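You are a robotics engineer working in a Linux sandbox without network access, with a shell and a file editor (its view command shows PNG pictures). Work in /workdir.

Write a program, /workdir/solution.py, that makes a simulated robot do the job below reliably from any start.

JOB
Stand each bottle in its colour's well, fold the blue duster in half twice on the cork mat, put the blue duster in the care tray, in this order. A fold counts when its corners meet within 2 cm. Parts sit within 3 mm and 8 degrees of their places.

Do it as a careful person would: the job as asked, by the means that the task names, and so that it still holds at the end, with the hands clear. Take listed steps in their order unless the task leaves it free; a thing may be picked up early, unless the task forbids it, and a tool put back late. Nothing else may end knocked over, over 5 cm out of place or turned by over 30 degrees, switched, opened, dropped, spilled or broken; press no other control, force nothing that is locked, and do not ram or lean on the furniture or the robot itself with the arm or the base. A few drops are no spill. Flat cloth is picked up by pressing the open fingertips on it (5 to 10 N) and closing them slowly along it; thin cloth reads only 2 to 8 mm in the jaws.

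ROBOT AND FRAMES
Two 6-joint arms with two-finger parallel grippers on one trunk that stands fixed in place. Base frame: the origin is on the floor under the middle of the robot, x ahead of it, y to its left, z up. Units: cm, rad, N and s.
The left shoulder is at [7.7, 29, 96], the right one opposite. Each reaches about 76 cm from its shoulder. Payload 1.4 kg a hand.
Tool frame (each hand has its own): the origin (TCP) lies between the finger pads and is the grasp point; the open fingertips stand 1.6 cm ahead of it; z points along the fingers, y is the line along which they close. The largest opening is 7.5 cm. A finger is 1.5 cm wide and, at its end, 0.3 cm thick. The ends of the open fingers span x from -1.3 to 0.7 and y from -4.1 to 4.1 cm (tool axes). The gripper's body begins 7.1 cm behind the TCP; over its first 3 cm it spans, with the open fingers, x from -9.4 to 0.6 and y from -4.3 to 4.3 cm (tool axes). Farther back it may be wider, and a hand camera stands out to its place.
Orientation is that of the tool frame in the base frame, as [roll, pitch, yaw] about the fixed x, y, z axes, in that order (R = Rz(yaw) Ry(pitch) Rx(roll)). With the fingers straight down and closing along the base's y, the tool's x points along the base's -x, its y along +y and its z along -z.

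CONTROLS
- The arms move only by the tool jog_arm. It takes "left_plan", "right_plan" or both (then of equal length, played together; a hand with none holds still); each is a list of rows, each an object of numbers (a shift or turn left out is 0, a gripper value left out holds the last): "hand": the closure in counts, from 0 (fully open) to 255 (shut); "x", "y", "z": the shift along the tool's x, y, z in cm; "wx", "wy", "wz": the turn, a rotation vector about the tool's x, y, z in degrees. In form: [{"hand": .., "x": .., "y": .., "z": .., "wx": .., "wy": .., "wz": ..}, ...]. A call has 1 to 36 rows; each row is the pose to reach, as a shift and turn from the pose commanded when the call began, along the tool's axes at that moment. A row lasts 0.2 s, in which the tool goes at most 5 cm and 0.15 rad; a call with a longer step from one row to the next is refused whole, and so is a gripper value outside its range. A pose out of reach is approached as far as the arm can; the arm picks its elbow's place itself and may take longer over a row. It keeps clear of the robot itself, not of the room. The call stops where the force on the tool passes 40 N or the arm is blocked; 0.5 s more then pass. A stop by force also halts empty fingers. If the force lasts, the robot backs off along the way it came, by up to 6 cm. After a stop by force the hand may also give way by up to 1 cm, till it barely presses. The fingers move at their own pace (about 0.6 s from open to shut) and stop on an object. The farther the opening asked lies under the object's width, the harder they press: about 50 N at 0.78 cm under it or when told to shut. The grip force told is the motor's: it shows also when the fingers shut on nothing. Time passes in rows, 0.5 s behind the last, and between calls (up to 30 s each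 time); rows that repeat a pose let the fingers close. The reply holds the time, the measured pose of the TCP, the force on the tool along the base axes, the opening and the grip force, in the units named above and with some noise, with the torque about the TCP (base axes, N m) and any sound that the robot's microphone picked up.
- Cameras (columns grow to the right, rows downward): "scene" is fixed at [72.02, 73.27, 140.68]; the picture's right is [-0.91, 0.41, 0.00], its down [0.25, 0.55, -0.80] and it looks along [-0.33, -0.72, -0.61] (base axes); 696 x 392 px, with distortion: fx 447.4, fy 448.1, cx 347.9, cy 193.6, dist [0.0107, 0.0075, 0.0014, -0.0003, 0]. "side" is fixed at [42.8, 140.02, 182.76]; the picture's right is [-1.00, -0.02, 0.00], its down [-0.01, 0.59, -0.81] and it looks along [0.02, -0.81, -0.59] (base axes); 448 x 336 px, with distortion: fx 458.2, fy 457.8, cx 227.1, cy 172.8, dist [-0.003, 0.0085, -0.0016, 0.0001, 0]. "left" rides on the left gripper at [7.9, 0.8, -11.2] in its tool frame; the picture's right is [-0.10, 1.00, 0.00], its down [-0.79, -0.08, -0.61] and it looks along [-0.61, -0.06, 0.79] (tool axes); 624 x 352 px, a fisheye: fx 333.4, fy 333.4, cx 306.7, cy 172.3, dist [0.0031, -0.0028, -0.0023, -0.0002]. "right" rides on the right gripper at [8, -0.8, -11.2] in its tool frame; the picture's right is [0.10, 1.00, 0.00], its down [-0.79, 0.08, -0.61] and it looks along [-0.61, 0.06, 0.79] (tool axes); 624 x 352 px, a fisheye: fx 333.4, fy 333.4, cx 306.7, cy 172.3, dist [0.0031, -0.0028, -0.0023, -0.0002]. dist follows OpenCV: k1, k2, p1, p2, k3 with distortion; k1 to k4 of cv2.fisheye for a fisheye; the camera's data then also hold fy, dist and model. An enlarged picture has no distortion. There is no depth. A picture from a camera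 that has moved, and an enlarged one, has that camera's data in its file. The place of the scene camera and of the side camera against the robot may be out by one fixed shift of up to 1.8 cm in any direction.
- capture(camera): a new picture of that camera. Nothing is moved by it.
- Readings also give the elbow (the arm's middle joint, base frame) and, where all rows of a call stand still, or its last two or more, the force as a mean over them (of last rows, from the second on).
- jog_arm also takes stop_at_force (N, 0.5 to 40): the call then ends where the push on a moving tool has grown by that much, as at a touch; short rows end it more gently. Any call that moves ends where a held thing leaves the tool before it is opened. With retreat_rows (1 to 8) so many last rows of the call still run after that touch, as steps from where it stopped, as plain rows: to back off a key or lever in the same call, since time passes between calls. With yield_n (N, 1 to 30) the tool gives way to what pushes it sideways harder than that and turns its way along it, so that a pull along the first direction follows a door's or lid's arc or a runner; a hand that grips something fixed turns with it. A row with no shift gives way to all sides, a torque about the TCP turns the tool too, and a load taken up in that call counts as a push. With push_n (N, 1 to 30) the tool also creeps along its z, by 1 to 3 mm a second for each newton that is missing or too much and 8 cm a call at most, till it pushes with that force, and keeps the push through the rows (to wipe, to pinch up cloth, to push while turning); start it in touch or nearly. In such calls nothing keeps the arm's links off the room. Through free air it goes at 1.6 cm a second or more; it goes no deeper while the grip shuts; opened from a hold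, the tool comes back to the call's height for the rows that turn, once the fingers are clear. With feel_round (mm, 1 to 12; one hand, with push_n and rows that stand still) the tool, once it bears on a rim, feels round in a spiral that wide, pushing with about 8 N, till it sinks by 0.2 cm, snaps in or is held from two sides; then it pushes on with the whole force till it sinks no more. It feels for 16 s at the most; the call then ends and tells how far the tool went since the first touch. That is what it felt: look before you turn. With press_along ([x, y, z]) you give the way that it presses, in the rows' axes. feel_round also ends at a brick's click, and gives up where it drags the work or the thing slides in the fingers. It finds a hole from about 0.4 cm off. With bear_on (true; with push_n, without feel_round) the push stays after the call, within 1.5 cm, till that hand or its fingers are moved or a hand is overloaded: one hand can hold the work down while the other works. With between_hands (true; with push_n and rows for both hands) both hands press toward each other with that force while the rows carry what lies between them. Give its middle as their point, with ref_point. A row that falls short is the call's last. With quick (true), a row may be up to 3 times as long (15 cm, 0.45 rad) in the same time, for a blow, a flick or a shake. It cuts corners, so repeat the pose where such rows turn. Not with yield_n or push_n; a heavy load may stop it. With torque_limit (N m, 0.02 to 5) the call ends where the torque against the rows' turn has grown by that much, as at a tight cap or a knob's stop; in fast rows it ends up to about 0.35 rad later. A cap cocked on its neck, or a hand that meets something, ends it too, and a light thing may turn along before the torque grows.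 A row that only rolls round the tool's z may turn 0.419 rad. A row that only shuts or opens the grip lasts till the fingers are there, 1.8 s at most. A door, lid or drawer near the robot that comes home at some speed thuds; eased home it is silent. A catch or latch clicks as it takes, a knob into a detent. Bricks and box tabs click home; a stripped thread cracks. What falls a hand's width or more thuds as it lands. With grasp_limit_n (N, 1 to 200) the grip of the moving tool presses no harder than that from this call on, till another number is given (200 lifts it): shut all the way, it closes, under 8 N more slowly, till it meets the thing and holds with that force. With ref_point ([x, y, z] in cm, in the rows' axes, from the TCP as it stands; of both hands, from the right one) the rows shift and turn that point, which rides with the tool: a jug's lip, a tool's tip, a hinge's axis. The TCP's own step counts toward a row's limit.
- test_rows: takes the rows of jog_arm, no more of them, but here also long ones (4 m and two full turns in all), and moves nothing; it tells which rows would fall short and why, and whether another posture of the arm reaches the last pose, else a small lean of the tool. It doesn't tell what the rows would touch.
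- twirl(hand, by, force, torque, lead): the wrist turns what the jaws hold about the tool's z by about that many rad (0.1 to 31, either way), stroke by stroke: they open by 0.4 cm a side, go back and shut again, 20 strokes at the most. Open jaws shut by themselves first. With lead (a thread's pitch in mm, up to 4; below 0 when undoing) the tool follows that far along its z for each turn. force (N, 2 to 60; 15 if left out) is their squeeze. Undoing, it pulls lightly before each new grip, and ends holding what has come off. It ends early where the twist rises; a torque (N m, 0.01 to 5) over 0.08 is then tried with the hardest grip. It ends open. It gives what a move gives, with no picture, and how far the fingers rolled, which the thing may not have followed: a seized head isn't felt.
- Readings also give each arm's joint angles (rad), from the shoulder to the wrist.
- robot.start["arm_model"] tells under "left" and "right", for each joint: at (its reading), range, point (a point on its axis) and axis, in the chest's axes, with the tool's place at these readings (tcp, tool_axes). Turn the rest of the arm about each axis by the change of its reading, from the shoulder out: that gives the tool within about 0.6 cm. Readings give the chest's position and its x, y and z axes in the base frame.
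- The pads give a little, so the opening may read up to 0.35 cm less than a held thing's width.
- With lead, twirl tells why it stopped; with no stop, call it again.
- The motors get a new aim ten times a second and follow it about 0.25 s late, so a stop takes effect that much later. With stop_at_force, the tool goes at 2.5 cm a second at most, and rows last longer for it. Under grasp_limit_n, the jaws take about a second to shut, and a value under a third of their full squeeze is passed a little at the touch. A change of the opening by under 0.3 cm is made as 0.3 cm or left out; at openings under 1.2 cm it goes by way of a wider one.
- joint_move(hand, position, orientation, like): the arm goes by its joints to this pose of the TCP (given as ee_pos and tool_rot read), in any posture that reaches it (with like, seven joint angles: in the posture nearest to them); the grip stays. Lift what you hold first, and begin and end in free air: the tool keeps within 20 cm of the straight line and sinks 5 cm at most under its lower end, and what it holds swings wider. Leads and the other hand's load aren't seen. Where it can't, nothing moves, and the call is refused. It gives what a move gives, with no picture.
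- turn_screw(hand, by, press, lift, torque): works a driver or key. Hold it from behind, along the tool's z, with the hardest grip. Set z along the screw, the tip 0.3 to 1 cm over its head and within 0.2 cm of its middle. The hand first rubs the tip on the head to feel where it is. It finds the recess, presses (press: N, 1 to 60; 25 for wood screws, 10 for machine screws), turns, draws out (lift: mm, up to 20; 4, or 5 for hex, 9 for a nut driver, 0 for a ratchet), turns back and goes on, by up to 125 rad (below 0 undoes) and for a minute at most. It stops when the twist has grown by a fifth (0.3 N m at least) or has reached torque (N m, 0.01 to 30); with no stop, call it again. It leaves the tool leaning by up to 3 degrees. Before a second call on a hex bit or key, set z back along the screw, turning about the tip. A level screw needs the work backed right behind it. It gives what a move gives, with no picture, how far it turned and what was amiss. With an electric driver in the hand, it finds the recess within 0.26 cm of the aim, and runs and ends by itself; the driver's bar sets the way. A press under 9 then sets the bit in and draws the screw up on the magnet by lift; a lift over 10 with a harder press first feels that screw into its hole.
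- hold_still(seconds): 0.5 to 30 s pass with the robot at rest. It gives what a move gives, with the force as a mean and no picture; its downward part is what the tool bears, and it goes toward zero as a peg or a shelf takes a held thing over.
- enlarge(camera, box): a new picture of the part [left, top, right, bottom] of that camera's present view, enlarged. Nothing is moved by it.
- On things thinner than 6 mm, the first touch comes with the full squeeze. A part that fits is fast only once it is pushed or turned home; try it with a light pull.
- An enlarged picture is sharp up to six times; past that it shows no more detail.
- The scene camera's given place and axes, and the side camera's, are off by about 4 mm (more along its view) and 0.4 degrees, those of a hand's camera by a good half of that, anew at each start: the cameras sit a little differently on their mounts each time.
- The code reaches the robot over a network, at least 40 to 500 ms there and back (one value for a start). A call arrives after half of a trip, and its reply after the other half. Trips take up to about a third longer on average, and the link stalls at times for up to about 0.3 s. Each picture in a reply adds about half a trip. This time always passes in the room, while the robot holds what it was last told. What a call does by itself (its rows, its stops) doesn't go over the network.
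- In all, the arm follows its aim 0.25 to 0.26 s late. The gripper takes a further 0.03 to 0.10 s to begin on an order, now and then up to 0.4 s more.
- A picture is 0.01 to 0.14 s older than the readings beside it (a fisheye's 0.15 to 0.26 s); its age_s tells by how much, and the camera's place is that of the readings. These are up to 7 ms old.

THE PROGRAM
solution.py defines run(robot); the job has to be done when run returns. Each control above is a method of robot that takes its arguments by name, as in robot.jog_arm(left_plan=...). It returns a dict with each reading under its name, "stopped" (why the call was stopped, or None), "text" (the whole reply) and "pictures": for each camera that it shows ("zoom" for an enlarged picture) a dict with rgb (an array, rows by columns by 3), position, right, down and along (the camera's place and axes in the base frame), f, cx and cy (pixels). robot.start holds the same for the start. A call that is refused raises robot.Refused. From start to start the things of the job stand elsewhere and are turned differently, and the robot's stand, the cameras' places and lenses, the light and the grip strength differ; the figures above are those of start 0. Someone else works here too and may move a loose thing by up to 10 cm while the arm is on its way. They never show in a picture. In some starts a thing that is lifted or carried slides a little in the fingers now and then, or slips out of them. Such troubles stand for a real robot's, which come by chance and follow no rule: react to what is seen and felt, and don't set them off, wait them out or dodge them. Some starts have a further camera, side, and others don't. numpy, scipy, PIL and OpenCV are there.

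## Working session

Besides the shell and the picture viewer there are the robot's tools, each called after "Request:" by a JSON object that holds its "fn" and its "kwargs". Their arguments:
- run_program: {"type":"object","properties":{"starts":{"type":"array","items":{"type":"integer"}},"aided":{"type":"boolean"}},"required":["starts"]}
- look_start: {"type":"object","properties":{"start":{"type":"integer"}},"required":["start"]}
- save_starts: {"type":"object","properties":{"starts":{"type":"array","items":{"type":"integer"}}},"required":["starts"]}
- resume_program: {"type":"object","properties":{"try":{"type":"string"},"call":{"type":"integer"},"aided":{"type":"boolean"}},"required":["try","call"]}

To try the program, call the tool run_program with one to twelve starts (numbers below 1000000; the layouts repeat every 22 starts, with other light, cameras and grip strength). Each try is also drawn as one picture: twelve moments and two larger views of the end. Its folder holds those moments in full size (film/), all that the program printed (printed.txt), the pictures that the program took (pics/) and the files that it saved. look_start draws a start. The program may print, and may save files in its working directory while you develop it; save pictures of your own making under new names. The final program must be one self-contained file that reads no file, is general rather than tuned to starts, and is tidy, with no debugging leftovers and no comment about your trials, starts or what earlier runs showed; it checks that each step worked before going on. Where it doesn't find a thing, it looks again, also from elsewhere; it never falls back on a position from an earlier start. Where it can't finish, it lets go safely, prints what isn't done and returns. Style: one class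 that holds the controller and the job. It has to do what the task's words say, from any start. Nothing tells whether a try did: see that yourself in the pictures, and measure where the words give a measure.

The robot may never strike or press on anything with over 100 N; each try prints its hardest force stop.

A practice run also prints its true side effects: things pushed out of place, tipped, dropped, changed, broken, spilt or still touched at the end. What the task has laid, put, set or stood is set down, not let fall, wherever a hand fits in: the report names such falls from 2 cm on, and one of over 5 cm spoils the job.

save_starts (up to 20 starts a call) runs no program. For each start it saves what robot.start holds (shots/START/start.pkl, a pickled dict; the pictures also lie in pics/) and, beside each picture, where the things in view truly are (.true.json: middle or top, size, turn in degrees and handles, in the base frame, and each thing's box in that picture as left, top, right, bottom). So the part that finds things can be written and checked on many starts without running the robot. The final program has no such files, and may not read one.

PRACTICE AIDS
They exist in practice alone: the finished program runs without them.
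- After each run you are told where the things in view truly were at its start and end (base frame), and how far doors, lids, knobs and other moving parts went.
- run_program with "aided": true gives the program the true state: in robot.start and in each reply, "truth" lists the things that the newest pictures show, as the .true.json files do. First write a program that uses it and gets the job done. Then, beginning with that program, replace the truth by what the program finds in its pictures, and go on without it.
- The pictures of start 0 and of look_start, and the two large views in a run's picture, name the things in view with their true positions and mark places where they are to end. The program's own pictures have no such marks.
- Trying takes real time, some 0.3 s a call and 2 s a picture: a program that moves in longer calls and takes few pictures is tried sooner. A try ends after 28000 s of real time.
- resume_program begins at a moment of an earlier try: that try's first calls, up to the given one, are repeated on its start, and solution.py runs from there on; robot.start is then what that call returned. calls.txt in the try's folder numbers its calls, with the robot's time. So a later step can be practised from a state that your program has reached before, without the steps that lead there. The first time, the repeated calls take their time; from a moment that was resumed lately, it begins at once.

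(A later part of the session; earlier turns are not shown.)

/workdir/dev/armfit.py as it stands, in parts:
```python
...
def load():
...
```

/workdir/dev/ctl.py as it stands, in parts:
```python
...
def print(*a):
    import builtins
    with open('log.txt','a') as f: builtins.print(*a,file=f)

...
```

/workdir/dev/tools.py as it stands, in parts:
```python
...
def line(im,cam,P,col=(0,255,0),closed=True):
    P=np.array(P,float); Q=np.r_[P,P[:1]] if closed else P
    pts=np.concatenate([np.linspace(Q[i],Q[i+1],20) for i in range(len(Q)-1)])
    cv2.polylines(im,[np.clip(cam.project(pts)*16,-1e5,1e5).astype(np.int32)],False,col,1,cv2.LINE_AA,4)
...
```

```bash
cd /workdir; head -60 runs/095_start233/log.txt | cut -c1-330; grep -l LEANT runs/09[0-5]_start*/log.txt; ls runs/095_start233/pics | head -40
```

```text
VARIANT {mat: ((0, 2.40), drag, (0, 3.20)), tray: ((0, 3.20))}
  #1 t2.8 jog_arm n=6  l [33.9, 12.69, 90.87] F[0.4, -0.6, -0.5] w7.51 | r [37.31, -12.23, 95.88] F[-0.6, -0.4, 0.0] w7.51
  #2 capture left
  #3 capture right
  #4 t6.3 jog_arm n=8  l [27.82, 28.96, 96.41] F[0.7, -0.1, -0.1] w7.51 | r [27.07, -23.88, 96.89] F[0.4, -1.0, 0.7] w7.51
  #5 capture left
  #6 capture right
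  #7 capture scene
  #8 capture side
plans {red: (1.42, 0.65), yellow: (1.50, 0.45), green: (1.50, 0.45)}
  #9 t12.6 jog_arm n=10  r [26.22, -13.16, 88.45] F[1.6, 1.2, 0.6] w5.99
  #10 capture right
  #11 t15.0 jog_arm n=6  r [28.54, -11.39, 83.94] F[-0.5, -0.4, 0.5] w5.99 SHORT right(row 4: the arm would meet the robot's body; short by 1.2 cm and 0.0 rad)
  #12 t15.8 jog_arm n=1  r [28.52, -11.43, 83.84] F[-0.3, -0.5, -0.6] w5.51
  #13 t17.3 jog_arm n=5  r [24.35, -14.5, 90.49] F[0.7, -0.2, 0.2] w5.51
  #14 t20.0 jog_arm n=10  r [27.72, -29.29, 103.64] F[-0.5, -0.6, -0.7] w7.51
  #15 capture right
  #16 capture scene
  #17 capture side
fallen? [0.   0.3  0.96] [0.5  0.66 0.5 ] [ 31.09 -12.25  74.56] [ 58.85 -31.27  76.64] [ 0.09 -1.    0.  ]
raising -0.92 [ 59.91 -37.74  77.8 ] [ 0.48  0.52 -1.27] 3.56 [ 41.61 -24.99  82.13] [0.97 0.66 0.6 ]
  #18 t28.9 jog_arm n=14  r [53.31, -38.7, 88.51] F[0.2, -0.3, -0.5] w5.99 STOP stopped in row 13 (right hand): the arm was blocked; the commanded pose is now the measured one LEANT the right forearm leant on something, up to 13 N
  #19 capture right
fallen? [0.35] [0.49] [ 58.09 -37.45  74.56] [ 59.11 -31.26  76.64] [-0.02 -1.    0.  ]
  #20 t31.6 jog_arm n=7  r [56.04, -39.46, 81.21] F[-0.5, 1.2, 0.7] w4.59
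  #21 t32.6 jog_arm n=2  r [56.05, -39.31, 80.99] F[-0.6, -0.1, 0.3] w4.59
  #22 t34.0 jog_arm n=4  r [58.28, -38.73, 80.48] F[-2.9, -1.4, 4.4] w4.59
  #23 t34.9 jog_arm n=2  r [58.32, -38.75, 80.26] F[-5.6, -2.2, 9.1] w4.59
  #24 t35.9 jog_arm n=2  r [58.31, -38.72, 80.15] F[-6.3, -4.2, 13.8] w4.59
  #25 t37.0 jog_arm n=2  r [58.23, -38.68, 80.04] F[-6.0, -3.8, 15.6] w4.55
  #26 t38.0 jog_arm n=2  r [58.28, -38.62, 79.95] F[-8.6, -6.7, 19.4] w4.55
  #27 t39.1 jog_arm n=1 {'grasp_limit_n': 40} r [58.93, -38.07, 80.29] F[0.6, 0.4, 0.5] w2.33 STOP stopped in row 1 (right hand): the force on the tool passed its limit at 40 N (the readings are from after the stop); the commanded pose is now the measured one
  #28 t40.1 jog_arm n=1  r [59.41, -38.33, 80.72] F[-0.4, -0.7, 4.2] w5.03
  #29 t41.6 jog_arm n=5  r [53.41, -39.97, 84.7] F[0.7, 0.2, 0.1] w5.03 LEANT the right forearm leant on something, up to 7 N
  #30 t45.4 jog_arm n=16  r [27.95, -30.11, 103.98] F[0.4, -0.4, 0.0] w7.51
  #31 capture right
  #32 capture scene
  #33 capture side
fallen? [0.   0.3  0.96] [0.63 0.55 0.59] [ 31.09 -12.25  74.56] [ 59.45 -30.97  76.64] [ 0.09 -1.    0.  ]
raising -0.88 [ 60.9  -40.02  78.05] [ 0.49  0.51 -1.29] 2.08 [ 44.3  -30.64  84.98] [0.96 0.67 0.61]
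  #34 t54.3 jog_arm n=14  r [54.39, -38.95, 90.01] F[1.2, -0.8, -0.5] w5.96 STOP stopped in row 13 (right hand): the arm was blocked; the commanded pose is now the measured one LEANT the right forearm leant on something, up to 23 N
  #35 capture right
fallen? [0.35] [0.41] [ 58.99 -36.85  74.56] [ 57.24 -31.27  76.64] [ 0.35 -0.94  0.  ]
  #36 t58.4 jog_arm n=14  r [28.81, -29.45, 103.81] F[0.8, 0.8, -0.3] w7.47
  #37 capture right
  #38 capture scene
  #39 capture side
fallen? [0.  0.3 1. ] [0.63 0.59 0.61] [ 31.09 -12.25  74.56] [ 59.45 -30.97  76.64] [ 0.09 -1.    0.  ]
raising -0.67 [ 61.12 -39.92  78.31] [ 0.47  0.53 -1.25] 2.08 [ 44.3  -30.55  84.98] [0.96 0.67 0.61]
  #40 t66.7 jog_arm n=14  r [54.83, -38.85, 90.21] F[0.5, -0.2, -0.1] w5.96 STOP stopped in row 13 (right hand): the arm was blocked; the commanded pose is now the measured one LEANT the right forearm leant on something, up to 48 N
  #41 capture right
fallen? [0.35] [0.41] [ 58.99 -36.85  74.56] [ 56.78 -31.52  76.64] [ 0.56 -0.83  0.  ]
  #42 t70.8 jog_arm n=14  r [28.77, -29.46, 103.98] F[1.2, 0.0, 0.7] w7.47
  #43 capture right
  #44 capture scene
  #45 capture side
fallen? [0.   0.3  0.93] [0.7  0.59 0.61] [ 31.09 -12.25  74.56] [ 58.42 -30.79  76.64] [ 0.24 -0.97  0.  ]
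raising 0.16 [ 59.38 -37.04  79.68] [ 0.16 -0.36 -1.15] 3.56 [ 44.84 -28.92  77.29] [-0.01  0.4   1.58]
  #46 t78.8 jog_arm n=14  r [57.7, -32.84, 87.99] F[-1.7, -0.4, -0.4] w5.96
  #47 capture right
runs/091_start155/log.txt
runs/091_start160/log.txt
runs/092_start178/log.txt
runs/092_start180/log.txt
runs/093_start198/log.txt
runs/095_start232/log.txt
runs/095_start233/log.txt
runs/095_start236/log.txt
runs/095_start238/log.txt
runs/095_start239/log.txt
runs/095_start246/log.txt
000_left.json
000_left.png
000_right.json
000_right.png
000_scene.json
000_scene.png
000_side.json
000_side.png
002_left.json
002_left.png
003_right.json
003_right.png
006_left.json
006_left.png
007_right.json
007_right.png
008_scene.json
008_scene.png
009_side.json
009_side.png
011_right.json
011_right.png
018_right.json
018_right.png
019_scene.json
019_scene.png
020_side.json
020_side.png
023_right.json
023_right.png
038_right.json
038_right.png
039_scene.json
039_scene.png
040_side.json
040_side.png
043_right.json
043_right.png
045_right.json
045_right.png
```

```bash
cd /workdir; cat src/50_duster.py src/20_outline.py; grep -n "def match_bottle" -A32 src/10_geom.py
```

```text
    # ------------------------------------------------------------ seeing the duster

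    def duster_votes(self, view, grid):
        """For cells on the mat's plane: 1 where a view shows the duster, -1 where it shows none."""
        rgb = np.nan_to_num(sample(view.rgb, project(view, at_height(grid, self.mat[2] + 0.1 + 0.4 * (self.past_rim(grid) > 0)))))
        warm, light = warmth(rgb), rgb.sum(-1)
        inside = MAT_SIDE / 2 - abs((grid - self.mat[:2]) @ turn(UP * self.mat_yaw)[:2, :2]).max(-1)
        bare = np.where(inside > 0.3, warm > 0.06, (warm > -0.07) & (light > 220) & (light < 560))
        return (warm < -0.08).astype(np.float32) - bare

    def look_at_duster(self, hands, fixed):
        """Map the duster from the cameras of these hands and these fixed ones."""
        grid = plane_grid(self.duster_place, 34, MAP_STEP)
        around = at_height(rectangle(self.duster_place, 0, 50), self.mat[2])
        views = [self.look_closer(name, around) for name in fixed]
        views += [self.look(hand) for hand in hands]
        votes = np.array([self.duster_votes(view, grid) for view in views])
        mask = ndimage.binary_opening((votes.max(0) > 0) & (votes.min(0) >= 0), iterations=2)
        parts, count = ndimage.label(mask)
        if count == 0:
            return None
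        mask = ndimage.binary_fill_holes(parts == 1 + np.bincount(parts[mask])[1:].argmax())
        return make_map(grid, mask, ~votes.any(0), views)

    def overlook(self, hand, point):
        """A pose from which a hand's camera sees the place past its own fingers."""
        base = self.arms[hand].base[:2]
        place = base + unit(point - base) * np.clip(norm(point - base) - 19, 20, 42)
        place[1] = min(place[1], -8) if hand == "right" else max(place[1], 12)
        return self.reachable(hand, at_height(place, self.mat[2] + 29), 0.2)

    def survey_duster(self, keeper=None):
        """Stand back and map the duster; look from elsewhere too where a part is hidden.

        The `keeper` is a hand that goes on holding it."""
        free = [hand for hand in HANDS if hand != keeper]
        for attempt, hands in enumerate((free[:1], free[:1], free)):
            place = self.work_place() + [6, DUSTER_SIDE / 2] if keeper else self.duster_place
            self.travel({hand: self.overlook(hand, place) if hand in hands
                         else self.lookout(hand, 0.1) for hand in free}, FULL_OPENING)
            duster = self.look_at_duster(hands, self.fixed)
            if duster is not None:
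                self.duster_place = duster.middle
                if keeper or duster.hidden < 3 or attempt == 2:
                    return duster
        raise Unfinished("the duster was not found")

    def shift_seen(self, hand, duster, point, sight):
        """How far a hand's camera sees the duster's outline, within `sight` of a point, off the
        map's; or None if the duster isn't there any more."""
        view, flat, reach = self.look(hand), box_of(duster).filled > 0.95, 6
        missing = (self.duster_votes(view, duster.grid)[duster.depth_at(duster.grid) > 0.8] < 0).mean()
        votes = self.duster_votes(view, plane_grid(point, sight, MAP_STEP))
        depth = duster.depth_at(plane_grid(point, sight + reach * MAP_STEP, MAP_STEP))
        match = cv2.matchTemplate(np.sign(depth).astype(np.float32), votes, cv2.TM_CCORR)
        depth = depth[reach:-reach, reach:-reach]
        misfit = (abs(votes).sum() - match) / 2 / (abs(votes[abs(depth) < 0.5]).sum() + 1)
        shifts = -plane_grid(np.zeros(2), reach * MAP_STEP, MAP_STEP)
        best = (misfit + 0.04 * norm(shifts) ** 2).argmin()
        self.note("seen", hand, shifts.reshape(-1, 2)[best], misfit.flat[best], misfit[reach, reach], missing)
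        if flat and missing > 0.045:
            return None
        if misfit.flat[best] < 0.45:
            return shifts.reshape(-1, 2)[best]
        return np.zeros(2) if (votes[depth > 0] < 0).mean() < 0.2 and misfit.flat[best] < 3 - 2 * flat else None

    # ------------------------------------------------------------ pinching the duster

    def on_mat(self, place, height=0.0):
        return at_height(place, self.mat[2] + height)

    def rim_seen(self, view, starts, way):
        """How far from some points on the duster a view shows its rim along a way, or NaN."""
        steps = np.arange(0, 14, 0.1)
        votes = self.duster_votes(view, starts[:, None] + steps[:, None] * way)
        rims = [steps[last] for line in votes for last in [np.cumsum(line - 0.01).argmax()]
                if line[last] > 0 and line[last:last + 12].sum() < 0]
        return np.mean(rims) if rims else np.nan

    def pinch_stances(self, spots, holding=()):
        """The stances in which hands pinch at their spots, or None if there are none. A hand
        that is `holding` the duster keeps its fingertips in place and leans to make room."""
        places = [{hand: self.tip(hand) for hand in holding} for _ in range(2 + bool(holding))]
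        wishes = {hand: self.stance(hand) for hand in holding}
        for hand, spot in spots.items():
            outward = self.outward(hand, spot.anchor)
            facing = 0.6 * outward + wrap(bearing(spot.inward) + np.pi / 2 - 0.6 * outward, np.pi)
            widest = spot.anchor - spot.inward * spot.slide * max(spot.width, spot.end) / 2
            places[0][hand] = self.on_mat(widest + (spot.end > 0) * direction(outward), 3.0 if spot.end else 1.5)
            places[1][hand] = self.on_mat(spot.anchor + 0.5 * direction(outward), -0.5)
            for place in places[2:]:
                place[hand] = places[0][hand] + 4 * UP
            wishes[hand] = np.r_[spot.lean, facing if spot.facing is None else spot.facing]
        stances, lack = self.stances_for(places, wishes, level=spots)
        self.note("stances", {h: np.degrees(v).round() for h, v in stances.items()}, lack, *[np.degrees(wishes[h][2]) for h in spots])
        fit = all(norm(stances[hand][:2]) < 1.05 and abs(stances[hand][2] - wishes[hand][2]) < 0.85
                  for hand in spots)
        return stances if fit and lack < 0.9 else None

    def hover(self, places, height, stances):
        """Poses that hold hands' fingertips over places on the mat."""
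        return {hand: self.tip_pose(self.on_mat(place, height), stances[hand])
                for hand, place in places.items()}

    def press(self, hand, spot):
        """Bear on the duster and shut the fingers; in a scoop, the outer one does the sliding
        and is kept lower by the thickness of the layers.

        The wrist is turned against the give that the push causes in it."""
        (position, axes), tip, arm = self.pose(hand), self.tip(hand), self.arms[hand]
        wrist = forward(arm, inverse(arm, position, axes)[0])[2][3]
        hinge = at_height(across(direction(self.outward(hand, wrist))), 0)
        spin = -WRIST_GIVE * spot.push * (np.cross(tip - wrist, UP) @ hinge) * hinge
        swing, down = np.cross(spin, position - wrist), (self.mat[2] - 0.8 - tip[2]) * UP
        closing = at_height(unit(axes[:2, 1]) * np.sign(axes[:2, 1] @ spot.inward), 0)

        def row(sunk, braced, opening):
            tilt = turn(np.cross(closing, UP) * np.arcsin(spot.step / max(opening, 2.2)) * min(2 * sunk, 1))
            still = tip + closing * spot.slide * spot.width / 2 + max(spot.step, 0) * UP
            moved = still - tilt @ (tip - position + closing * spot.slide * opening / 2) - position
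            return make_row((moved + down * sunk + swing * braced) @ axes,
                            turn_vector(turn(spin * braced) @ tilt) @ axes, opening)

        rows = [row(sunk, braced, spot.width)
                for sunk, braced in ((0.25, 0), (0.5, 0), (0.75, 0.1), (1, 0.5), *[(1, 1)] * 4)]
        rows += [row(1, 1, opening)
                 for opening in np.linspace(spot.width, spot.end, int(abs(spot.width - spot.end) / 0.55) + 1)[1:]]
        self.jog({hand: rows}, push_n=spot.push, press_along=(-UP @ axes).tolist(), grasp_limit_n=200)
        if not spot.end:
            self.set_fingers([hand], 0)
        return swing, spin

    def ease_up(self, braces, height):
        """Take back the push and the wrists' turn of a pinch, and lift by about this height."""
        plans = {}
        for hand, (swing, spin) in braces.items():
            axes = self.pose(hand)[1]
            plans[hand] = [make_row(part * ((height + 2) * UP - swing) @ axes, -part * spin @ axes)
                           for part in (0.33, 0.67, 1)]
        self.jog(plans)

    def pinch(self, spots, stances, duster, lift=2.5):
        """Pinch the duster at a spot for each hand and lift it a little. Tells whether all hold it."""
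        for hand in stances.keys() - spots.keys():
            if norm(stances[hand] - self.stance(hand)) > 0.05:
                self.move({hand: [self.tip_pose(self.tip(hand), stances[hand])]})
        places = {}
        for hand, spot in spots.items():
            closing = unit(stance_axes(stances[hand])[:2, 1])
            places[hand] = spot.anchor - closing * np.sign(closing @ spot.inward) * spot.slide * spot.width / 2
        above = self.stances_for([{hand: self.on_mat(places[hand], 7) for hand in spots}], stances, stances)[0]
        self.travel(self.hover(places, 7, above), max(spot.width for spot in spots.values()))
        for hand, spot in spots.items():
            shift = self.shift_seen(hand, duster, places[hand], spot.sight)
            if shift is None or norm(self.tip(hand)[:2] - places[hand]) > 4:
                return False
            places[hand] += shift
        for height in (2.0, 0.9):
            self.move({hand: [pose] for hand, pose in self.hover(places, height, stances).items()}, speed=2.5)
        if any(norm(self.tip(hand) - self.on_mat(places[hand])) > 3.5 for hand in spots):
            return False
        braces = {}
        for hand, spot in spots.items():
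            self.note("tip off", hand, self.tip(hand) - self.on_mat(places[hand]), self.stance(hand))
            braces[hand] = self.press(hand, spot)
            self.note("pressed", hand, self.tip(hand) - self.on_mat(spot.anchor))
        self.ease_up(braces, lift)
        self.note("lifted", *[self.opening(hand) for hand in spots], *[self.tip(h) - self.on_mat(p.anchor) for h, p in spots.items()])
        return self.holds_duster(*spots)

    def try_pinch(self, spots, duster, lift=2.5, holding=()):
        stances = self.pinch_stances(spots, holding)
        self.planned(duster, spots)
        return stances is not None and self.pinch(spots, stances, duster, lift)

    def holds_duster(self, *hands):
        return all(0.06 < self.opening(hand) < 2.5 for hand in hands)

    def sweep(self, lanes, way, path, wishes, speed=2.5):
        """Lead fingertips side by side along a way, through distances from their lanes' starts
        and heights over the mat."""
        return self.lead({hand: [self.on_mat(start + distance * way, height) for distance, height in path]
                          for hand, start in lanes.items()}, wishes, speed)

    def release(self, wipes, opening=2.5):
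        """Open hands, stroke the tips that they held flat by these shifts, and lift them clear."""
        stances = {hand: self.stance(hand) for hand in wipes}
        self.set_fingers(wipes, opening)
        self.lead({hand: [self.tip(hand) + at_height(wipe, 0), self.tip(hand) + at_height(1.2 * wipe, 6)]
                   for hand, wipe in wipes.items()}, stances, speed=2.5)

    def let_go(self, hands):
        """Set down what these hands may hold of the duster, open them and lift them clear."""
        holders = [hand for hand in hands if self.holds_duster(hand)]
        self.sweep({hand: self.tip(hand)[:2] for hand in holders}, AHEAD, [(0, 1.5)], None)
        if low := [hand for hand in hands if self.tip(hand)[2] < self.mat[2] + 5]:
            self.release({hand: 2 * AHEAD * (hand in holders) for hand in low}, 4.5)

# ---------------------------------------------------------------- the duster's outline

def make_map(grid, mask, unseen, views):
    """The duster seen from above: its area, outline and the corners of that outline."""
    depth = MAP_STEP * ndimage.gaussian_filter(
        ndimage.distance_transform_edt(mask) - ndimage.distance_transform_edt(~mask), 1)

    def depth_at(points):
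        cells = np.moveaxis((points - grid[0, 0])[..., ::-1] / MAP_STEP, -1, 0)
        return ndimage.map_coordinates(depth, cells.reshape(2, -1), order=1,
                                       mode="nearest").reshape(cells.shape[1:])

    contour = max(cv2.findContours(mask.astype(np.uint8), cv2.RETR_EXTERNAL,
                                   cv2.CHAIN_APPROX_NONE)[0], key=len)
    outline = grid[0, 0] + MAP_STEP * contour[::-1, 0]
    ahead, behind = (np.roll(outline, steps, 0) - outline for steps in (-11, 11))
    angles = np.arctan2((across(ahead) * behind).sum(1), (ahead * behind).sum(1)) % (2 * np.pi)
    angles = ndimage.gaussian_filter1d(angles, 1.5, mode="wrap")
    sharpest = angles == ndimage.minimum_filter1d(angles, 21, mode="wrap")
    hidden = unseen & (abs(depth + 0.7) < 0.25)
    cut_off = ndimage.uniform_filter(1.0 * hidden, 15)[contour[::-1, 0, 1], contour[::-1, 0, 0]] > 0.06
    return SimpleNamespace(
        grid=grid, mask=mask, views=views, depth_at=depth_at, outline=outline, angles=angles,
        tips=np.flatnonzero(sharpest & (angles < 2.6) & ~cut_off), middle=grid[mask].mean(0),
        area=mask.sum() * MAP_STEP ** 2, hidden=hidden.sum() * MAP_STEP ** 2 / 0.5)


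def scoop(rim, inward, bite, width, facing=None, step=0.0, end=0.0):
    """A pinch at the rim: one finger holds the cloth down, the other comes from the bare mat.

    For several layers that one is kept lower by `step`. With an `end` wider than `width` it
    strokes outward instead."""
    return SimpleNamespace(anchor=rim + bite * inward, inward=inward, width=width, end=end, facing=facing,
                           slide=1.0, step=step, push=PINCH_FORCE - (step > 0), sight=5, lean=np.zeros(2))


def ridge(place, along, width, end=0.0, lean=0.0):
    """A pinch in which both fingers slide, and push up a ridge between them. The hand may `lean`
    along it, and the fingers may stop at an opening `end`."""
    return SimpleNamespace(anchor=place, inward=across(along), width=width, end=end, facing=bearing(along),
                           slide=0.0, step=0.0, push=PINCH_FORCE, sight=17, lean=lean * along)


def spot_at_tip(duster, tip, bite):
    """A pinch along the middle of a tip of the outline."""
    point = duster.outline[tip]
    inward = unit(duster.grid[duster.mask & (norm(duster.grid - point) < 5)].mean(0) - point)
    return scoop(point, inward, bite, bite + 1.2)


def tips_by(duster, cost):
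    """The tips of the outline, in the order of a cost of their places and of their bluntness."""
    costs = cost(duster.outline[duster.tips]) + 4 * np.maximum(duster.angles[duster.tips] - 1.8, 0)
    return [tip for tip_cost, tip in sorted(zip(costs, duster.tips)) if tip_cost < costs.min() + 6]


def box_of(duster):
    """The rectangle round the duster: its sides' ways and lengths, how well it is filled, and a
    function that gives its points by their shares of the way ahead and to the left."""
    angle = wrap(np.radians(cv2.minAreaRect(duster.outline.astype(np.float32))[2]), np.pi / 2)
    ways = np.array([direction(angle), across(direction(angle))])
    low, high = np.percentile(duster.outline @ ways.T, [8, 92], axis=0)
    return SimpleNamespace(ahead=ways[0], left=ways[1], size=high - low,
                           filled=duster.area / np.prod(high - low),
                           at=lambda *shares: (low + shares * (high - low)) @ ways)


def shortfall(duster, box, shares):
    """How far the outline stays behind a corner of its box, and the way in from that corner."""
    inward = unit(np.array([box.ahead, box.left]).T @ (0.5 - np.array(shares)))
    return ((duster.outline - box.at(*shares)) @ inward).min(), inward


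def folds_shown(box):
    """How many neat folds in half a box round the duster tells of, or None."""
    for folds, size in ((0, [DUSTER_SIDE - 0.2] * 2), (1, [HALF_SIDE, DUSTER_SIDE]), (2, [HALF_SIDE] * 2)):
        if box.filled > 0.955 and (abs(box.size - size) < SIZE_TOLERANCE).all():
            return folds
    return None
255:def match_bottle(colour, views, feet, axis):
256-    """Among a grid of feet, the one where a bottle with this axis matches the pictures best, and
257-    its score in each of them (up to 1)."""
258-    scores = []
259-    for view in views:
260-        has, offset = shows_colour(view.rgb, colour).astype(np.float32), view.position - feet
261-        toward = unit(offset - (offset @ axis)[..., None] * axis) * BOTTLE_RADIUS
262-        side = np.cross(axis, toward)
263-
264-        def share(*offsets):
265-            return np.nan_to_num(np.mean([sample(has, project(view, feet + offset)) for offset in offsets], 0))
266-
267-        label = share(*(0.75 * toward + 0.65 * k * side + z * axis for k in (-1, 1) for z in (3.0, 5.0, 6.9)))
268-        cap = share(*(0.35 * k * side + z * axis for k in (-1, 1) for z in (9.3, 10.6)))
269-        blank = share(toward + 1.5 * axis, toward + 8.0 * axis,
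270-                      *(k * side + z * axis for k, z in ((1.4, 4), (-1.4, 4), (1, 10.5), (-1, 10.5))))
271-        scores.append(np.maximum(0.7 * label + 0.3 * cap - blank, 0))
272-    best = cv2.GaussianBlur(sum(scores), (0, 0), 1).argmax()
273-    return feet.reshape(-1, 3)[best], np.array([score.flat[best] for score in scores])
274-
275-
276-def ring_rim(view, centre, axis):
277-    """Points on both rims of a well's ring, and points inside its colour."""
278-    spokes = at_height(direction(np.arange(0, 2 * np.pi, 0.13)).T, 0)
279-    inner, outer = RING_RADII
280-    return (centre + np.r_[inner * spokes, outer * spokes],
281-            centre + np.r_[(inner + 0.1) * spokes, (outer - 0.1) * spokes])
282-
283-
284-def blank_out(view, points):
285-    """Mark the part of a picture that lies between these points as unknown."""
286-    pixels = project(view, points.reshape(-1, 3))
287-    pixels = pixels[pixels[:, 0] > -1e3]
```

```bash
cd /workdir; for f in $(grep -l LEANT runs/09[0-5]_start*/log.txt | grep -v 233); do echo "== $f"; grep -B2 LEANT $f | cut -c1-330; done | head -70; grep -h "fallen?" runs/0[0-8]*_start*/log.txt runs/09[0-4]*/log.txt | cut -c1-60 | head -40
```

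```text
== runs/091_start155/log.txt
  #175 t262.6 jog_arm n=5  r [44.09, -25.8, 83.28] F[-2.1, -0.3, 3.4] w3.49
  #176 t263.6 jog_arm n=1  r [43.98, -25.74, 83.04] F[0.2, 0.3, -0.6] w5.08
  #177 t265.3 jog_arm n=5  r [41.0, -30.6, 86.46] F[-0.1, 0.7, -0.9] w5.08 STOP stopped in row 5 (right hand): the arm was blocked; the commanded pose is now the measured one LEANT the right forearm leant on something, up to 11 N
== runs/091_start160/log.txt
  #47 t83.0 jog_arm n=5  r [37.48, -24.68, 82.22] F[-0.8, 0.7, 2.8] w3.49
  #48 t84.1 jog_arm n=1  r [37.47, -24.57, 81.9] F[0.7, 1.1, 0.1] w5.08
  #49 t86.0 jog_arm n=5  r [35.42, -31.14, 85.1] F[0.1, 2.4, -0.2] w5.08 LEANT the right forearm leant on something, up to 21 N
  #50 t90.8 jog_arm n=20  r [26.15, -30.6, 102.79] F[-0.5, 0.7, -1.1] w7.48 LEANT the right forearm leant on something, up to 21 N
== runs/092_start178/log.txt
STAGE pinched2 152 [-12.5  -6.1   0.9] [-24.2 -49.6  21. ]
EXP pinched2 ((-7.50, -19.70, 0.30), (-6.10, -17.80, 0.40), (-3.70, 7.60, 1.30), (-3.60, 6.30, 0.90)) d [ 1.3  2.4 24.2 25.5 26.3 27.6] 3D [ 2.4 27.6]
  #153 t252.6 jog_arm n=10  r [27.94, -36.51, 97.64] F[4.5, 15.8, 2.2] w7.33 LEANT the right forearm leant on something, up to 14 N
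  #154 t255.7 jog_arm n=12  l [49.41, 16.44, 98.37] F[-1.6, 0.4, -0.8] w0.35 LEANT the right forearm leant on something, up to 14 N
--
STAGE lifted2 155 [-3.7 -5.9 22.5] [-24.9 -58.1  21.7]
EXP lifted2 ((-6.60, -7.40, 7.00), (-3.10, -9.00, 8.40), (-1.80, -6.40, 5.40), (-1.00, -6.50, 6.50)) d [0.8 2.9 3.3 3.8 4.9 5.7] 3D [3.8 5.7]
  #156 t258.2 jog_arm n=9  l [59.74, 25.84, 96.36] F[1.8, -1.0, 0.6] w0.35 LEANT the right forearm leant on something, up to 13 N
  #157 t262.5 jog_arm n=18  l [40.64, 6.24, 77.9] F[-1.4, 2.4, -0.1] w0.35 LEANT the right forearm leant on something, up to 12 N
--
STAGE laid2 158 [-11.6 -15.4   2.7] [-24.9 -58.1  21.7]
EXP laid2 ((-5.50, -2.10, 0.50), (-3.70, -7.30, 0.10), (-0.40, -3.30, 0.60), (-0.10, -5.20, 1.00)) d [1.9 4.2 5.2 5.2 5.5 6.2] 3D [4.3 6.2]
  #159 t263.6 jog_arm n=1  l [40.65, 6.2, 77.92] F[0.5, 1.5, -0.1] w3.06 LEANT the right forearm leant on something, up to 11 N
  #160 t265.4 jog_arm n=6  l [39.19, 5.04, 83.38] F[-0.7, 0.3, 0.3] w3.06 LEANT the right forearm leant on something, up to 12 N
  #161 t268.0 jog_arm n=10  l [29.73, 19.77, 103.43] F[-0.3, -0.9, 0.8] w7.5 | r [28.51, -32.18, 95.43] F[-1.4, -0.5, 0.2] w7.46 LEANT the right forearm leant on something, up to 11 N
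--
lifted 0.29 [-0.52  0.41  1.9 ]
PINCH True left w0.29
  #174 t284.1 jog_arm n=6  r [27.84, -36.39, 97.03] F[5.5, 14.3, -2.3] w7.34 LEANT the right forearm leant on something, up to 13 N
  #175 t287.2 jog_arm n=12  l [46.08, 11.46, 98.36] F[0.2, -0.3, -0.3] w0.29 LEANT the right forearm leant on something, up to 13 N
--
STAGE lifted2 176 [ -6.5 -10.8  22.5] [-25.1 -58.   21.1]
EXP lifted2 ((-9.20, -4.50, 5.00), (-4.90, -16.00, 7.50), (-7.10, -5.80, 4.60), (-7.10, -6.10, 5.10)) d [ 0.3  2.5  2.6 10.1 10.4 12.3] 3D [ 2.5 12.5]
  #177 t290.2 jog_arm n=11  l [59.31, 26.06, 97.26] F[-0.5, 0.2, 0.5] w0.29 LEANT the right forearm leant on something, up to 13 N
  #178 t294.4 jog_arm n=18  l [40.34, 6.09, 77.8] F[-0.3, 0.7, 1.0] w0.29 LEANT the right forearm leant on something, up to 13 N
--
STAGE laid2 179 [-11.6 -15.5   2.4] [-25.1 -58.   21.1]
EXP laid2 ((-6.20, 2.30, 0.80), (0.80, -11.10, 0.90), (-3.00, 0.70, 0.70), (-4.30, 0.90, 0.90)) d [ 1.3  2.4  3.6 12.4 13.  15.1] 3D [ 2.4 15.1]
  #180 t295.8 jog_arm n=1  l [40.33, 6.02, 77.64] F[0.1, -0.2, 0.4] w2.98 LEANT the right forearm leant on something, up to 12 N
  #181 t297.5 jog_arm n=6  l [38.89, 4.9, 83.3] F[-0.1, 1.2, -1.1] w2.98 LEANT the right forearm leant on something, up to 13 N
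  #182 t300.2 jog_arm n=10  l [29.43, 19.71, 103.65] F[0.3, -0.3, 0.6] w7.46 | r [28.78, -32.2, 95.94] F[-0.1, 0.1, -0.2] w7.46 LEANT the right forearm leant on something, up to 11 N
== runs/092_start180/log.txt
STAGE pinched2 198 [-13.9  -5.1   1.1] [-31.2 -49.7  21.1]
EXP pinched2 ((-2.20, -16.40, 0.20), (-1.10, 5.00, 1.00), (-2.10, 6.50, 0.30), (-3.70, -18.10, 0.50)) d [ 1.8  2.3 21.4 22.9 23.2 24.7] 3D [ 2.3 24.7]
  #199 t328.1 jog_arm n=10  r [26.78, -36.2, 97.21] F[6.1, 12.7, -1.6] w7.38 LEANT the right forearm leant on something, up to 20 N
  #200 t331.4 jog_arm n=12  l [53.14, 16.51, 98.01] F[3.6, -0.7, 0.6] w0.35 LEANT the right forearm leant on something, up to 20 N
--
STAGE lifted2 201 [-4.9 -5.5 22.2] [-32.  -58.3  21.9]
EXP lifted2 ((0.20, -8.90, 6.30), (2.00, -4.20, 6.50), (0.90, -5.90, 5.50), (-0.80, -6.40, 5.20)) d [1.8 2.  2.7 3.1 3.6 5. ] 3D [2.3 5. ]
  #202 t334.1 jog_arm n=8  l [62.88, 25.0, 96.69] F[-1.8, 0.4, -0.3] w0.35 LEANT the right forearm leant on something, up to 21 N
  #203 t338.6 jog_arm n=19  l [44.2, 6.11, 78.23] F[0.0, -0.7, 0.6] w0.35 LEANT the right forearm leant on something, up to 20 N
--
STAGE laid2 204 [-13.3 -15.2   2.4] [-32.  -58.3  21.9]
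EXP laid2 ((-1.00, -7.20, 0.10), (0.50, -6.50, 1.00), (-0.60, -5.00, 0.20), (-1.80, -4.50, 0.20)) d [1.3 1.7 1.9 2.2 2.8 3. ] 3D [1.9 3.2]
  #205 t339.9 jog_arm n=1  l [44.18, 6.07, 78.18] F[0.9, -0.3, 0.1] w2.94 LEANT the right forearm leant on something, up to 19 N
  #206 t341.8 jog_arm n=6  l [42.65, 5.05, 83.96] F[-0.9, 0.1, -0.6] w2.94 LEANT the right forearm leant on something, up to 20 N
  #207 t344.5 jog_arm n=10  l [33.03, 18.81, 103.31] F[0.1, 0.5, 0.2] w7.5 | r [27.17, -31.69, 94.63] F[0.4, 0.2, 0.3] w7.49 LEANT the right forearm leant on something, up to 19 N
--
lifted 0.30 [-0.28 -0.67  2.22]
PINCH True left w0.3
  #220 t361.9 jog_arm n=6  r [26.85, -35.54, 96.63] F[0.8, -0.5, -0.3] w7.49 STOP stopped in row 6 (right hand): the arm was blocked (forearm on something outside); the commanded pose is now the measured one LEANT the right forearm leant on something, up to 10 N
== runs/093_start198/log.txt
  #141 enlarge left
STAGE peek 141
  #142 t269.6 jog_arm n=10  r [26.58, -36.3, 97.57] F[6.4, 16.7, 1.3] w7.36 LEANT the right forearm leant on something, up to 15 N
stances {left: [  0.  -0. -45.]} 0.00 -45.00
  #143 t272.3 jog_arm n=10  l [42.69, 16.82, 83.38] F[0.0, -0.5, 0.2] w4.19 LEANT the right forearm leant on something, up to 16 N
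  #144 capture left
seen left [-0.2  0. ] 0.09 0.15 0.00
  #145 t275.2 jog_arm n=5  l [42.46, 16.88, 78.16] F[-1.0, 0.0, -0.2] w4.19 LEANT the right forearm leant on something, up to 16 N
fallen? [0.91 0.85 0.95] [0.76 0.65 0.3 ] [ 47.73 -13.09  74
fallen? [1.] [0.76] [ 48.03 -12.49  74.18] [ 53.5  -10.81  7
fallen? [0.96 0.98 0.59] [0.48 0.28 0.46] [ 52.4  -27.    74
fallen? [1.] [1.] [ 53.9  -26.7   74.27] [ 50.9  -29.77  76.
fallen? [0.94 0.84 0.85] [0.47 0.42 0.41] [ 52.1  -27.3   74
fallen? [1.] [1.] [ 54.2  -27.3   74.27] [ 52.35 -31.6   76.
fallen? [0.98 0.92 0.81] [0.33 0.51 0.35] [ 51.5  -27.3   74
fallen? [1.] [0.62] [ 53.9  -27.    74.27] [ 70.97 -24.9   7
fallen? [0.99 0.97 0.59] [0.34 0.58 0.41] [ 51.2  -27.6   74
fallen? [1.] [0.54] [ 52.1  -27.3   74.27] [ 67.8  -26.4   7
fallen? [0.99 0.97 0.58] [0.53 0.29 0.46] [ 53.   -27.6   74
fallen? [1.] [0.52] [ 55.1  -27.3   74.27] [ 71.55 -31.98  7
fallen? [0.97 0.89 0.88] [0.36 0.58 0.37] [ 52.7  -27.6   74
fallen? [0.99] [0.62] [ 55.1  -27.3   74.27] [ 76.07 -25.8  
fallen? [0.84 0.83 0.82] [0.53 0.35 0.46] [ 52.4  -27.6   74
fallen? [1.] [1.] [ 54.8  -27.6   74.27] [ 51.58 -31.32  76.
fallen? [1.   0.96 0.58] [0.36 0.56 0.45] [ 51.8  -28.2   74
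fallen? [0.95] [1.] [ 53.3  -27.9   74.27] [ 50.3  -30.97  7
fallen? [1.   0.96 0.75] [0.46 0.54 0.45] [ 51.8  -28.2   74
fallen? [1.] [0.88] [ 52.7  -27.9   74.27] [ 47.6  -26.2   7
fallen? [1.   0.95 0.58] [0.32 0.49 0.61] [ 52.4  -12.    74
fallen? [1.] [0.76] [ 53.6  -11.1   74.27] [61.24 -2.6  76.3
fallen? [1.   0.93 0.63] [0.33 0.42 0.57] [ 52.1  -12.3   74
fallen? [1.] [0.83] [ 52.7  -11.7   74.27] [64.18 -7.62 75.7
fallen? [0.54 0.54 0.14] [1.   0.84 0.85] [ 43.84 -23.13  74
fallen? [0.69] [0.58] [ 45.04 -24.93  74.27] [ 40.64 -24.93 
fallen? [0.44 0.54 0.18] [1.   0.97 0.85] [ 43.84 -23.13  74
fallen? [0.75] [0.66] [ 44.74 -25.23  74.27] [ 40.34 -25.23 
fallen? [0.44 0.54 0.18] [1.   0.96 0.85] [ 43.84 -23.13  74
fallen? [0.73] [0.66] [ 44.74 -25.23  74.27] [ 40.34 -25.23 
fallen? [0.44 0.54 0.18] [1.   0.96 0.85] [ 43.84 -23.13  74
fallen? [0.61] [0.69] [ 44.74 -25.23  74.27] [ 40.34 -25.23 
fallen? [0.44 0.54 0.18] [1.   0.97 0.85] [ 43.84 -23.13  74
fallen? [0.67] [0.66] [ 44.74 -25.23  74.27] [ 40.34 -25.23 
fallen? [0.44 0.54 0.18] [1.   0.88 0.85] [ 43.84 -23.13  74
fallen? [0.69] [0.67] [ 44.74 -25.23  74.27] [ 40.34 -25.23 
fallen? [0.54 0.57 0.18] [1.   0.96 0.85] [ 43.84 -23.43  74
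fallen? [0.58] [0.69] [ 44.44 -25.23  74.27] [ 40.34 -25.23 
fallen? [0.44 0.54 0.18] [1.   0.97 0.85] [ 43.84 -23.13  74
fallen? [0.69] [0.66] [ 44.74 -25.23  74.27] [ 40.34 -25.23 
```

```bash
cd /workdir; grep -E "BOX|stances|seen|lifted|STOP|SHORT" runs/095_start240/log.txt | sed -n '60,100p' | cut -c1-200; echo; grep -E "BOX|HUNG|HALVES" runs/095_start237/log.txt | cut -c1-130
```

```text
seen left [0.  0.2] 0.51 0.52 0.05
BOX 1 None 1 [ -5.94 -20.01] 0.00 [14.4  29.95] 0.99 [0.96 0.71 0.11 0.28] 518.70
stances {left: [0. 0. 0.]} 0.00 0.00
seen left [0.  0.2] 0.52 0.53 0.06
BOX 1 None 1 [ -5.93 -20.01] 0.00 [14.4 30. ] 1.00 [ 0.99  0.71 -0.    0.28] 527.70
stances {left: [0. 0. 0.]} 0.00 0.00
seen left [0.  0.2] 0.54 0.55 0.06
BOX 1 None 1 [ -5.95 -20.01] 0.00 [14.4 30. ] 0.99 [ 0.99  0.71 -0.    0.28] 536.40
stances {left: [0. 0. 0.]} 0.00 0.00
seen left [0.  0.2] 0.53 0.54 0.06
BOX 1 None 1 [ -5.94 -19.99] 0.00 [14.4 30. ] 1.00 [ 0.99  0.71 -0.    0.28] 545.20
stances {left: [0. 0. 0.]} 0.00 0.00
seen left [0.  0.2] 0.53 0.53 0.05
BOX 1 None 1 [ -5.94 -20.  ] 0.00 [14.4 30. ] 1.00 [ 0.99  0.71 -0.    0.14] 554.00
stances {left: [0. 0. 0.]} 0.00 0.00
seen left [0.2 0.2] 0.47 0.55 0.05
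BOX 1 None 1 [ -6.05 -19.94] -0.63 [14.3  29.94] 1.00 [ 1.01  0.62 -0.16  0.27] 562.80
stances {left: [ 0. -0. -1.]} 0.00 -0.63
seen left [0. 0.] 0.57 0.57 0.05
BOX 1 None 1 [ -5.95 -20.01] 0.00 [14.4 30. ] 0.99 [ 0.99  0.71 -0.    0.28] 571.80
stances {left: [0. 0. 0.]} 0.00 0.00
seen left [0.  0.2] 0.55 0.56 0.06
BOX 1 None 1 [ -5.92 -19.99] 0.00 [14.4 29.8] 1.00 [ 0.85  0.71 -0.14  0.28] 580.70
stances {left: [0. 0. 0.]} 0.00 0.00
seen left [0. 0.] 0.52 0.52 0.05
BOX 1 None 1 [ -5.92 -19.99] 0.00 [14.4  29.94] 1.00 [ 0.94  0.71 -0.05  0.28] 589.50
stances {left: [0. 0. 0.]} 0.00 0.00
seen left [0.  0.2] 0.55 0.56 0.06
BOX 1 None 1 [ -6.   -19.94] -0.44 [14.33 29.84] 1.01 [ 0.91  0.65 -0.05  0.29] 598.60
stances {left: [ 0. -0. -0.]} 0.00 -0.44
seen left [0.2 0.2] 0.62 0.65 0.06
BOX 1 None 1 [ -5.95 -20.03] 0.00 [14.4 30. ] 1.00 [ 0.99  0.71 -0.    0.28] 607.30
stances {left: [0. 0. 0.]} 0.00 0.00
seen left [0.  0.2] 0.51 0.53 0.05
BOX 1 None 1 [ -5.96 -20.  ] 0.00 [14.4 30. ] 0.99 [ 0.99  0.71 -0.    0.28] 616.30
stances {left: [0. 0. 0.]} 0.00 0.00
seen left [0.  0.2] 0.51 0.52 0.06
BOX 1 None 1 [ -5.94 -20.01] 0.00 [14.4 30. ] 1.00 [ 0.99  0.71 -0.    0.28] 624.90
stances {left: [0. 0. 0.]} 0.00 0.00
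seen left [0.  0.2] 0.49 0.49 0.05
BOX 1 None 1 [ -5.95 -20.  ] 0.00 [14.4 30. ] 1.00 [ 0.99  0.71 -0.    0.28] 633.60

BOX 0 None None [-14.7  -13.27] -15.38 [ 8.29 20.48] 0.81 [2.01 0.38 0.02 2.16] 146.40
HUNG span 28.3 left w0.36 corner1 d2.9 right w0.21 corner3 d3.6
BOX 0 left None [  9.9  -17.89] 40.36 [20.64 24.21] 0.70 [ 0.23 10.8   0.   -0.6 ] 193.90
BOX 0 None None [  9.28 -16.39] 41.19 [21.03 23.8 ] 0.71 [ 1.66 11.    0.14 -0.92] 254.60
HUNG span 31.6 left w0.29 corner1 d3.3 right w0.21 corner3 d1.9
BOX 0 left None [ -7.82 -16.35] 0.55 [15.1  28.96] 0.72 [-0.5  -1.38  7.08  7.95] 303.30
HUNG span 41.3 left w0.29 corner1 d3.1 right w0.11 corner1 d41.6
BOX 0 right None [-14.5    9.71] 7.43 [22.8  14.38] 0.85 [1.97 4.23 1.77 1.2 ] 376.10
HUNG span 41.5 left w0.23 corner3 d8.0 right w0.11 corner3 d39.5
BOX 0 left None [-18.25   5.2 ] 14.30 [24.41 17.39] 0.82 [4.5  2.95 3.53 0.17] 409.50
HUNG span 29.7 left w0.23 corner3 d8.3 right w0.21 corner1 d6.1
BOX 0 None None [-12.05 -19.68] 5.97 [16.67 27.65] 0.89 [ 3.74  2.77 -0.86 -0.08] 449.80
HUNG span 30.2 left w0.17 corner3 d9.2 right w0.36 corner1 d4.7
BOX 0 left None [ -2.76 -16.82] 0.00 [19.  30.4] 0.87 [ 2.83 -1.41  4.38  0.71] 497.60
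HUNG span 33.5 left w0.17 corner3 d10.5 right w0.13 corner0 d0.5
BOX 0 right None [-18.04 -11.18] -26.57 [26.5  29.87] 0.73 [ 9.25 -4.16  0.19  2.66] 533.60
HUNG span 24.9 left w0.23 corner1 d2.0 right w0.13 corner0 d0.5
BOX 0 None 0 [-12.13 -18.25] 5.71 [29.34 29.15] 0.99 [0.28 2.62 1.13 1.34] 572.30
BOX 0 None 0 [-12.18 -18.49] 6.23 [29.57 29.26] 0.99 [ 0.4   2.33  0.51 -0.09] 632.00
HUNG span 0.0 left w0.21 corner1 d0.4
BOX 0 left None [ -9.27 -15.68] 16.50 [20.76 14.19] 0.84 [2.66 2.87 4.44 0.11] 684.30
HUNG span 37.9 left w0.21 corner1 d0.5 right w0.27 corner3 d3.7
BOX 0 right None [ -6.89 -25.82] -2.20 [15.58 31.42] 0.71 [-1.35 -1.75  4.46  7.6 ] 728.90
HUNG span 27.0 left w0.15 corner2 d1.1 right w0.27 corner3 d3.7
```

```bash
cd /workdir; for s in 232 236 238 239 246; do echo "== $s"; grep LEANT runs/095_start$s/log.txt | sed -E 's/F\[[^]]*\]//g' | cut -c1-220 | head -4; grep -c LEANT runs/095_start$s/log.txt; done; grep -B12 -m1 "seen left .* 0.0[56]" runs/095_start240/log.txt | cut -c1-160 | tail -8; ls runs/095_start240/pics | tail -12
```

```text
== 232
  #253 t396.1 jog_arm n=10  r [27.37, -37.25, 97.55]  w7.4 LEANT the right forearm leant on something, up to 29 N
  #254 t399.6 jog_arm n=14  l [43.31, 22.94, 83.03]  w4.19 LEANT the right forearm leant on something, up to 29 N
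  #256 t401.4 hold_still n=0 {'seconds': 0.7} l [43.32, 22.98, 83.0]  w4.19 | r [27.36, -37.24, 97.56]  w7.4 LEANT the right forearm leant on something, up to 27 N
  #258 t404.2 jog_arm n=5  l [42.07, 22.58, 78.08]  w4.19 LEANT the right forearm leant on something, up to 28 N
23
== 236
  #259 t448.8 jog_arm n=10  r [28.02, -37.55, 97.61]  w7.38 LEANT the right forearm leant on something, up to 23 N
  #260 t451.6 jog_arm n=10  l [45.86, 16.38, 83.3]  w4.2 LEANT the right forearm leant on something, up to 23 N
  #262 t454.7 jog_arm n=5  l [46.34, 16.34, 77.94]  w4.2 LEANT the right forearm leant on something, up to 23 N
  #263 t455.9 jog_arm n=2  l [45.99, 16.56, 76.65]  w4.2 LEANT the right forearm leant on something, up to 23 N
11
== 238
  #367 t578.4 jog_arm n=6  r [31.17, -42.37, 83.46]  w2.98 LEANT the right forearm leant on something, up to 8 N
1
== 239
  #294 t444.3 jog_arm n=10  r [28.44, -35.69, 97.94]  w7.33 LEANT the right forearm leant on something, up to 12 N
  #295 t447.0 jog_arm n=10  l [41.01, 18.76, 83.98]  w4.18 LEANT the right forearm leant on something, up to 13 N
  #297 t449.6 jog_arm n=5  l [40.69, 18.52, 78.43]  w4.18 LEANT the right forearm leant on something, up to 13 N
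  #298 t450.5 jog_arm n=2  l [40.44, 18.49, 77.12]  w4.18 LEANT the right forearm leant on something, up to 12 N
11
== 246
  #486 t724.5 jog_arm n=10  r [26.8, -36.68, 97.67]  w7.35 LEANT the right forearm leant on something, up to 21 N
  #487 t727.1 jog_arm n=10  l [45.95, 17.47, 83.08]  w4.17 LEANT the right forearm leant on something, up to 22 N
  #489 t729.7 jog_arm n=5  l [45.98, 17.43, 77.9]  w4.17 LEANT the right forearm leant on something, up to 22 N
  #490 t730.7 jog_arm n=2  l [46.16, 17.38, 76.92]  w4.17 LEANT the right forearm leant on something, up to 21 N
11
BOX 0 right None [ -8.47 -15.66] 4.32 [23.24 12.34] 0.82 [3.   1.03 1.56 3.53] 182.20
  #123 enlarge scene
STAGE survey0 123 [-19.5   5.3  27.1] [ 14.7 -10.1  10.8]
EXP survey0 ((4.60, -13.90, 0.10), (-11.40, -8.20, 0.10), (-4.30, -7.20, 3.40), (11.80, -9.80, 10.50)) d [ 7.2  8.3 11.1 16.3 17.  23.3] 3D [11.6 25.5]
stances {right: [30. 17.  4.], left: [  0.   1. -92.]} 0.00 -92.34
  #124 t187.9 jog_arm n=10  l [32.24, 5.72, 83.11] F[-0.3, -0.1, 0.2] w3.44
  #125 capture left
seen left [0. 0.] 0.05 0.05 0.00
557_left.json
557_left.png
559_zoom.json
559_zoom.png
560_zoom.json
560_zoom.png
561_left.json
561_left.png
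562_zoom.json
562_zoom.png
565_left.json
565_left.png
```

```bash
cd /workdir; ls shots | head -50 | tr '\n' ' '; cat > /tmp/wall.py <<'E'
import json,sys,numpy as np,cv2,glob
tiles=[]
for s in (232,233,238,236,241,240):
    d=f'runs/095_start{s}/pics/000_scene'
    j=json.load(open(d+'.json')); im=cv2.imread(d+'.png')
    if s==232: print(j)
    R=np.array([j['right'],j['down'],j['along']]); p=np.array(j['position'])
    xs=np.arange(100,10,-.25); ys=np.arange(50,-75,-.25)
    G=np.stack(np.broadcast_arrays(xs[:,None],ys[None],74.),-1)
    c=(G-p)@R.T
    u=(j['f']*c[...,0]/c[...,2]+j['cx']).astype('f4'); v=(j['f']*c[...,1]/c[...,2]+j['cy']).astype('f4')
    t=cv2.remap(im,u,v,1)
    for y in range(-70,0,10):
        k=int((50-y)*4); cv2.line(t,(k,0),(k,60),(0,0,255),1); cv2.putText(t,str(y),(k-14,75),0,.35,(0,255,255),1)
    cv2.putText(t,str(s),(5,20),0,.7,(0,255,0),2)
    tiles.append(t)
cv2.imwrite('/tmp/s.png',np.vstack([np.hstack(tiles[:3]),np.hstack(tiles[3:])]))
E
python3 /tmp/wall.py
```

```text
0 1 10 11 12 13 14 15 16 17 18 19 2 20 21 22 23 24 25 26 27 28 29 3 30 31 32 33 34 35 36 37 38 39 4 5 6 7 8 9 {'position': [71.71, 51.04, 159.85], 'right': [-0.7613, 0.6485, 0.0], 'down': [0.4961, 0.5824, -0.6439], 'along': [-0.4175, -0.4902, -0.7651], 'f': 481.2, 'cx': 347.9, 'cy': 193.6, 'fy': 481.9, 'dist': [0.0107, 0.0075, 0.0014, -0.0003, 0], 'model': 'radial', 'age_s': 0.043}
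```

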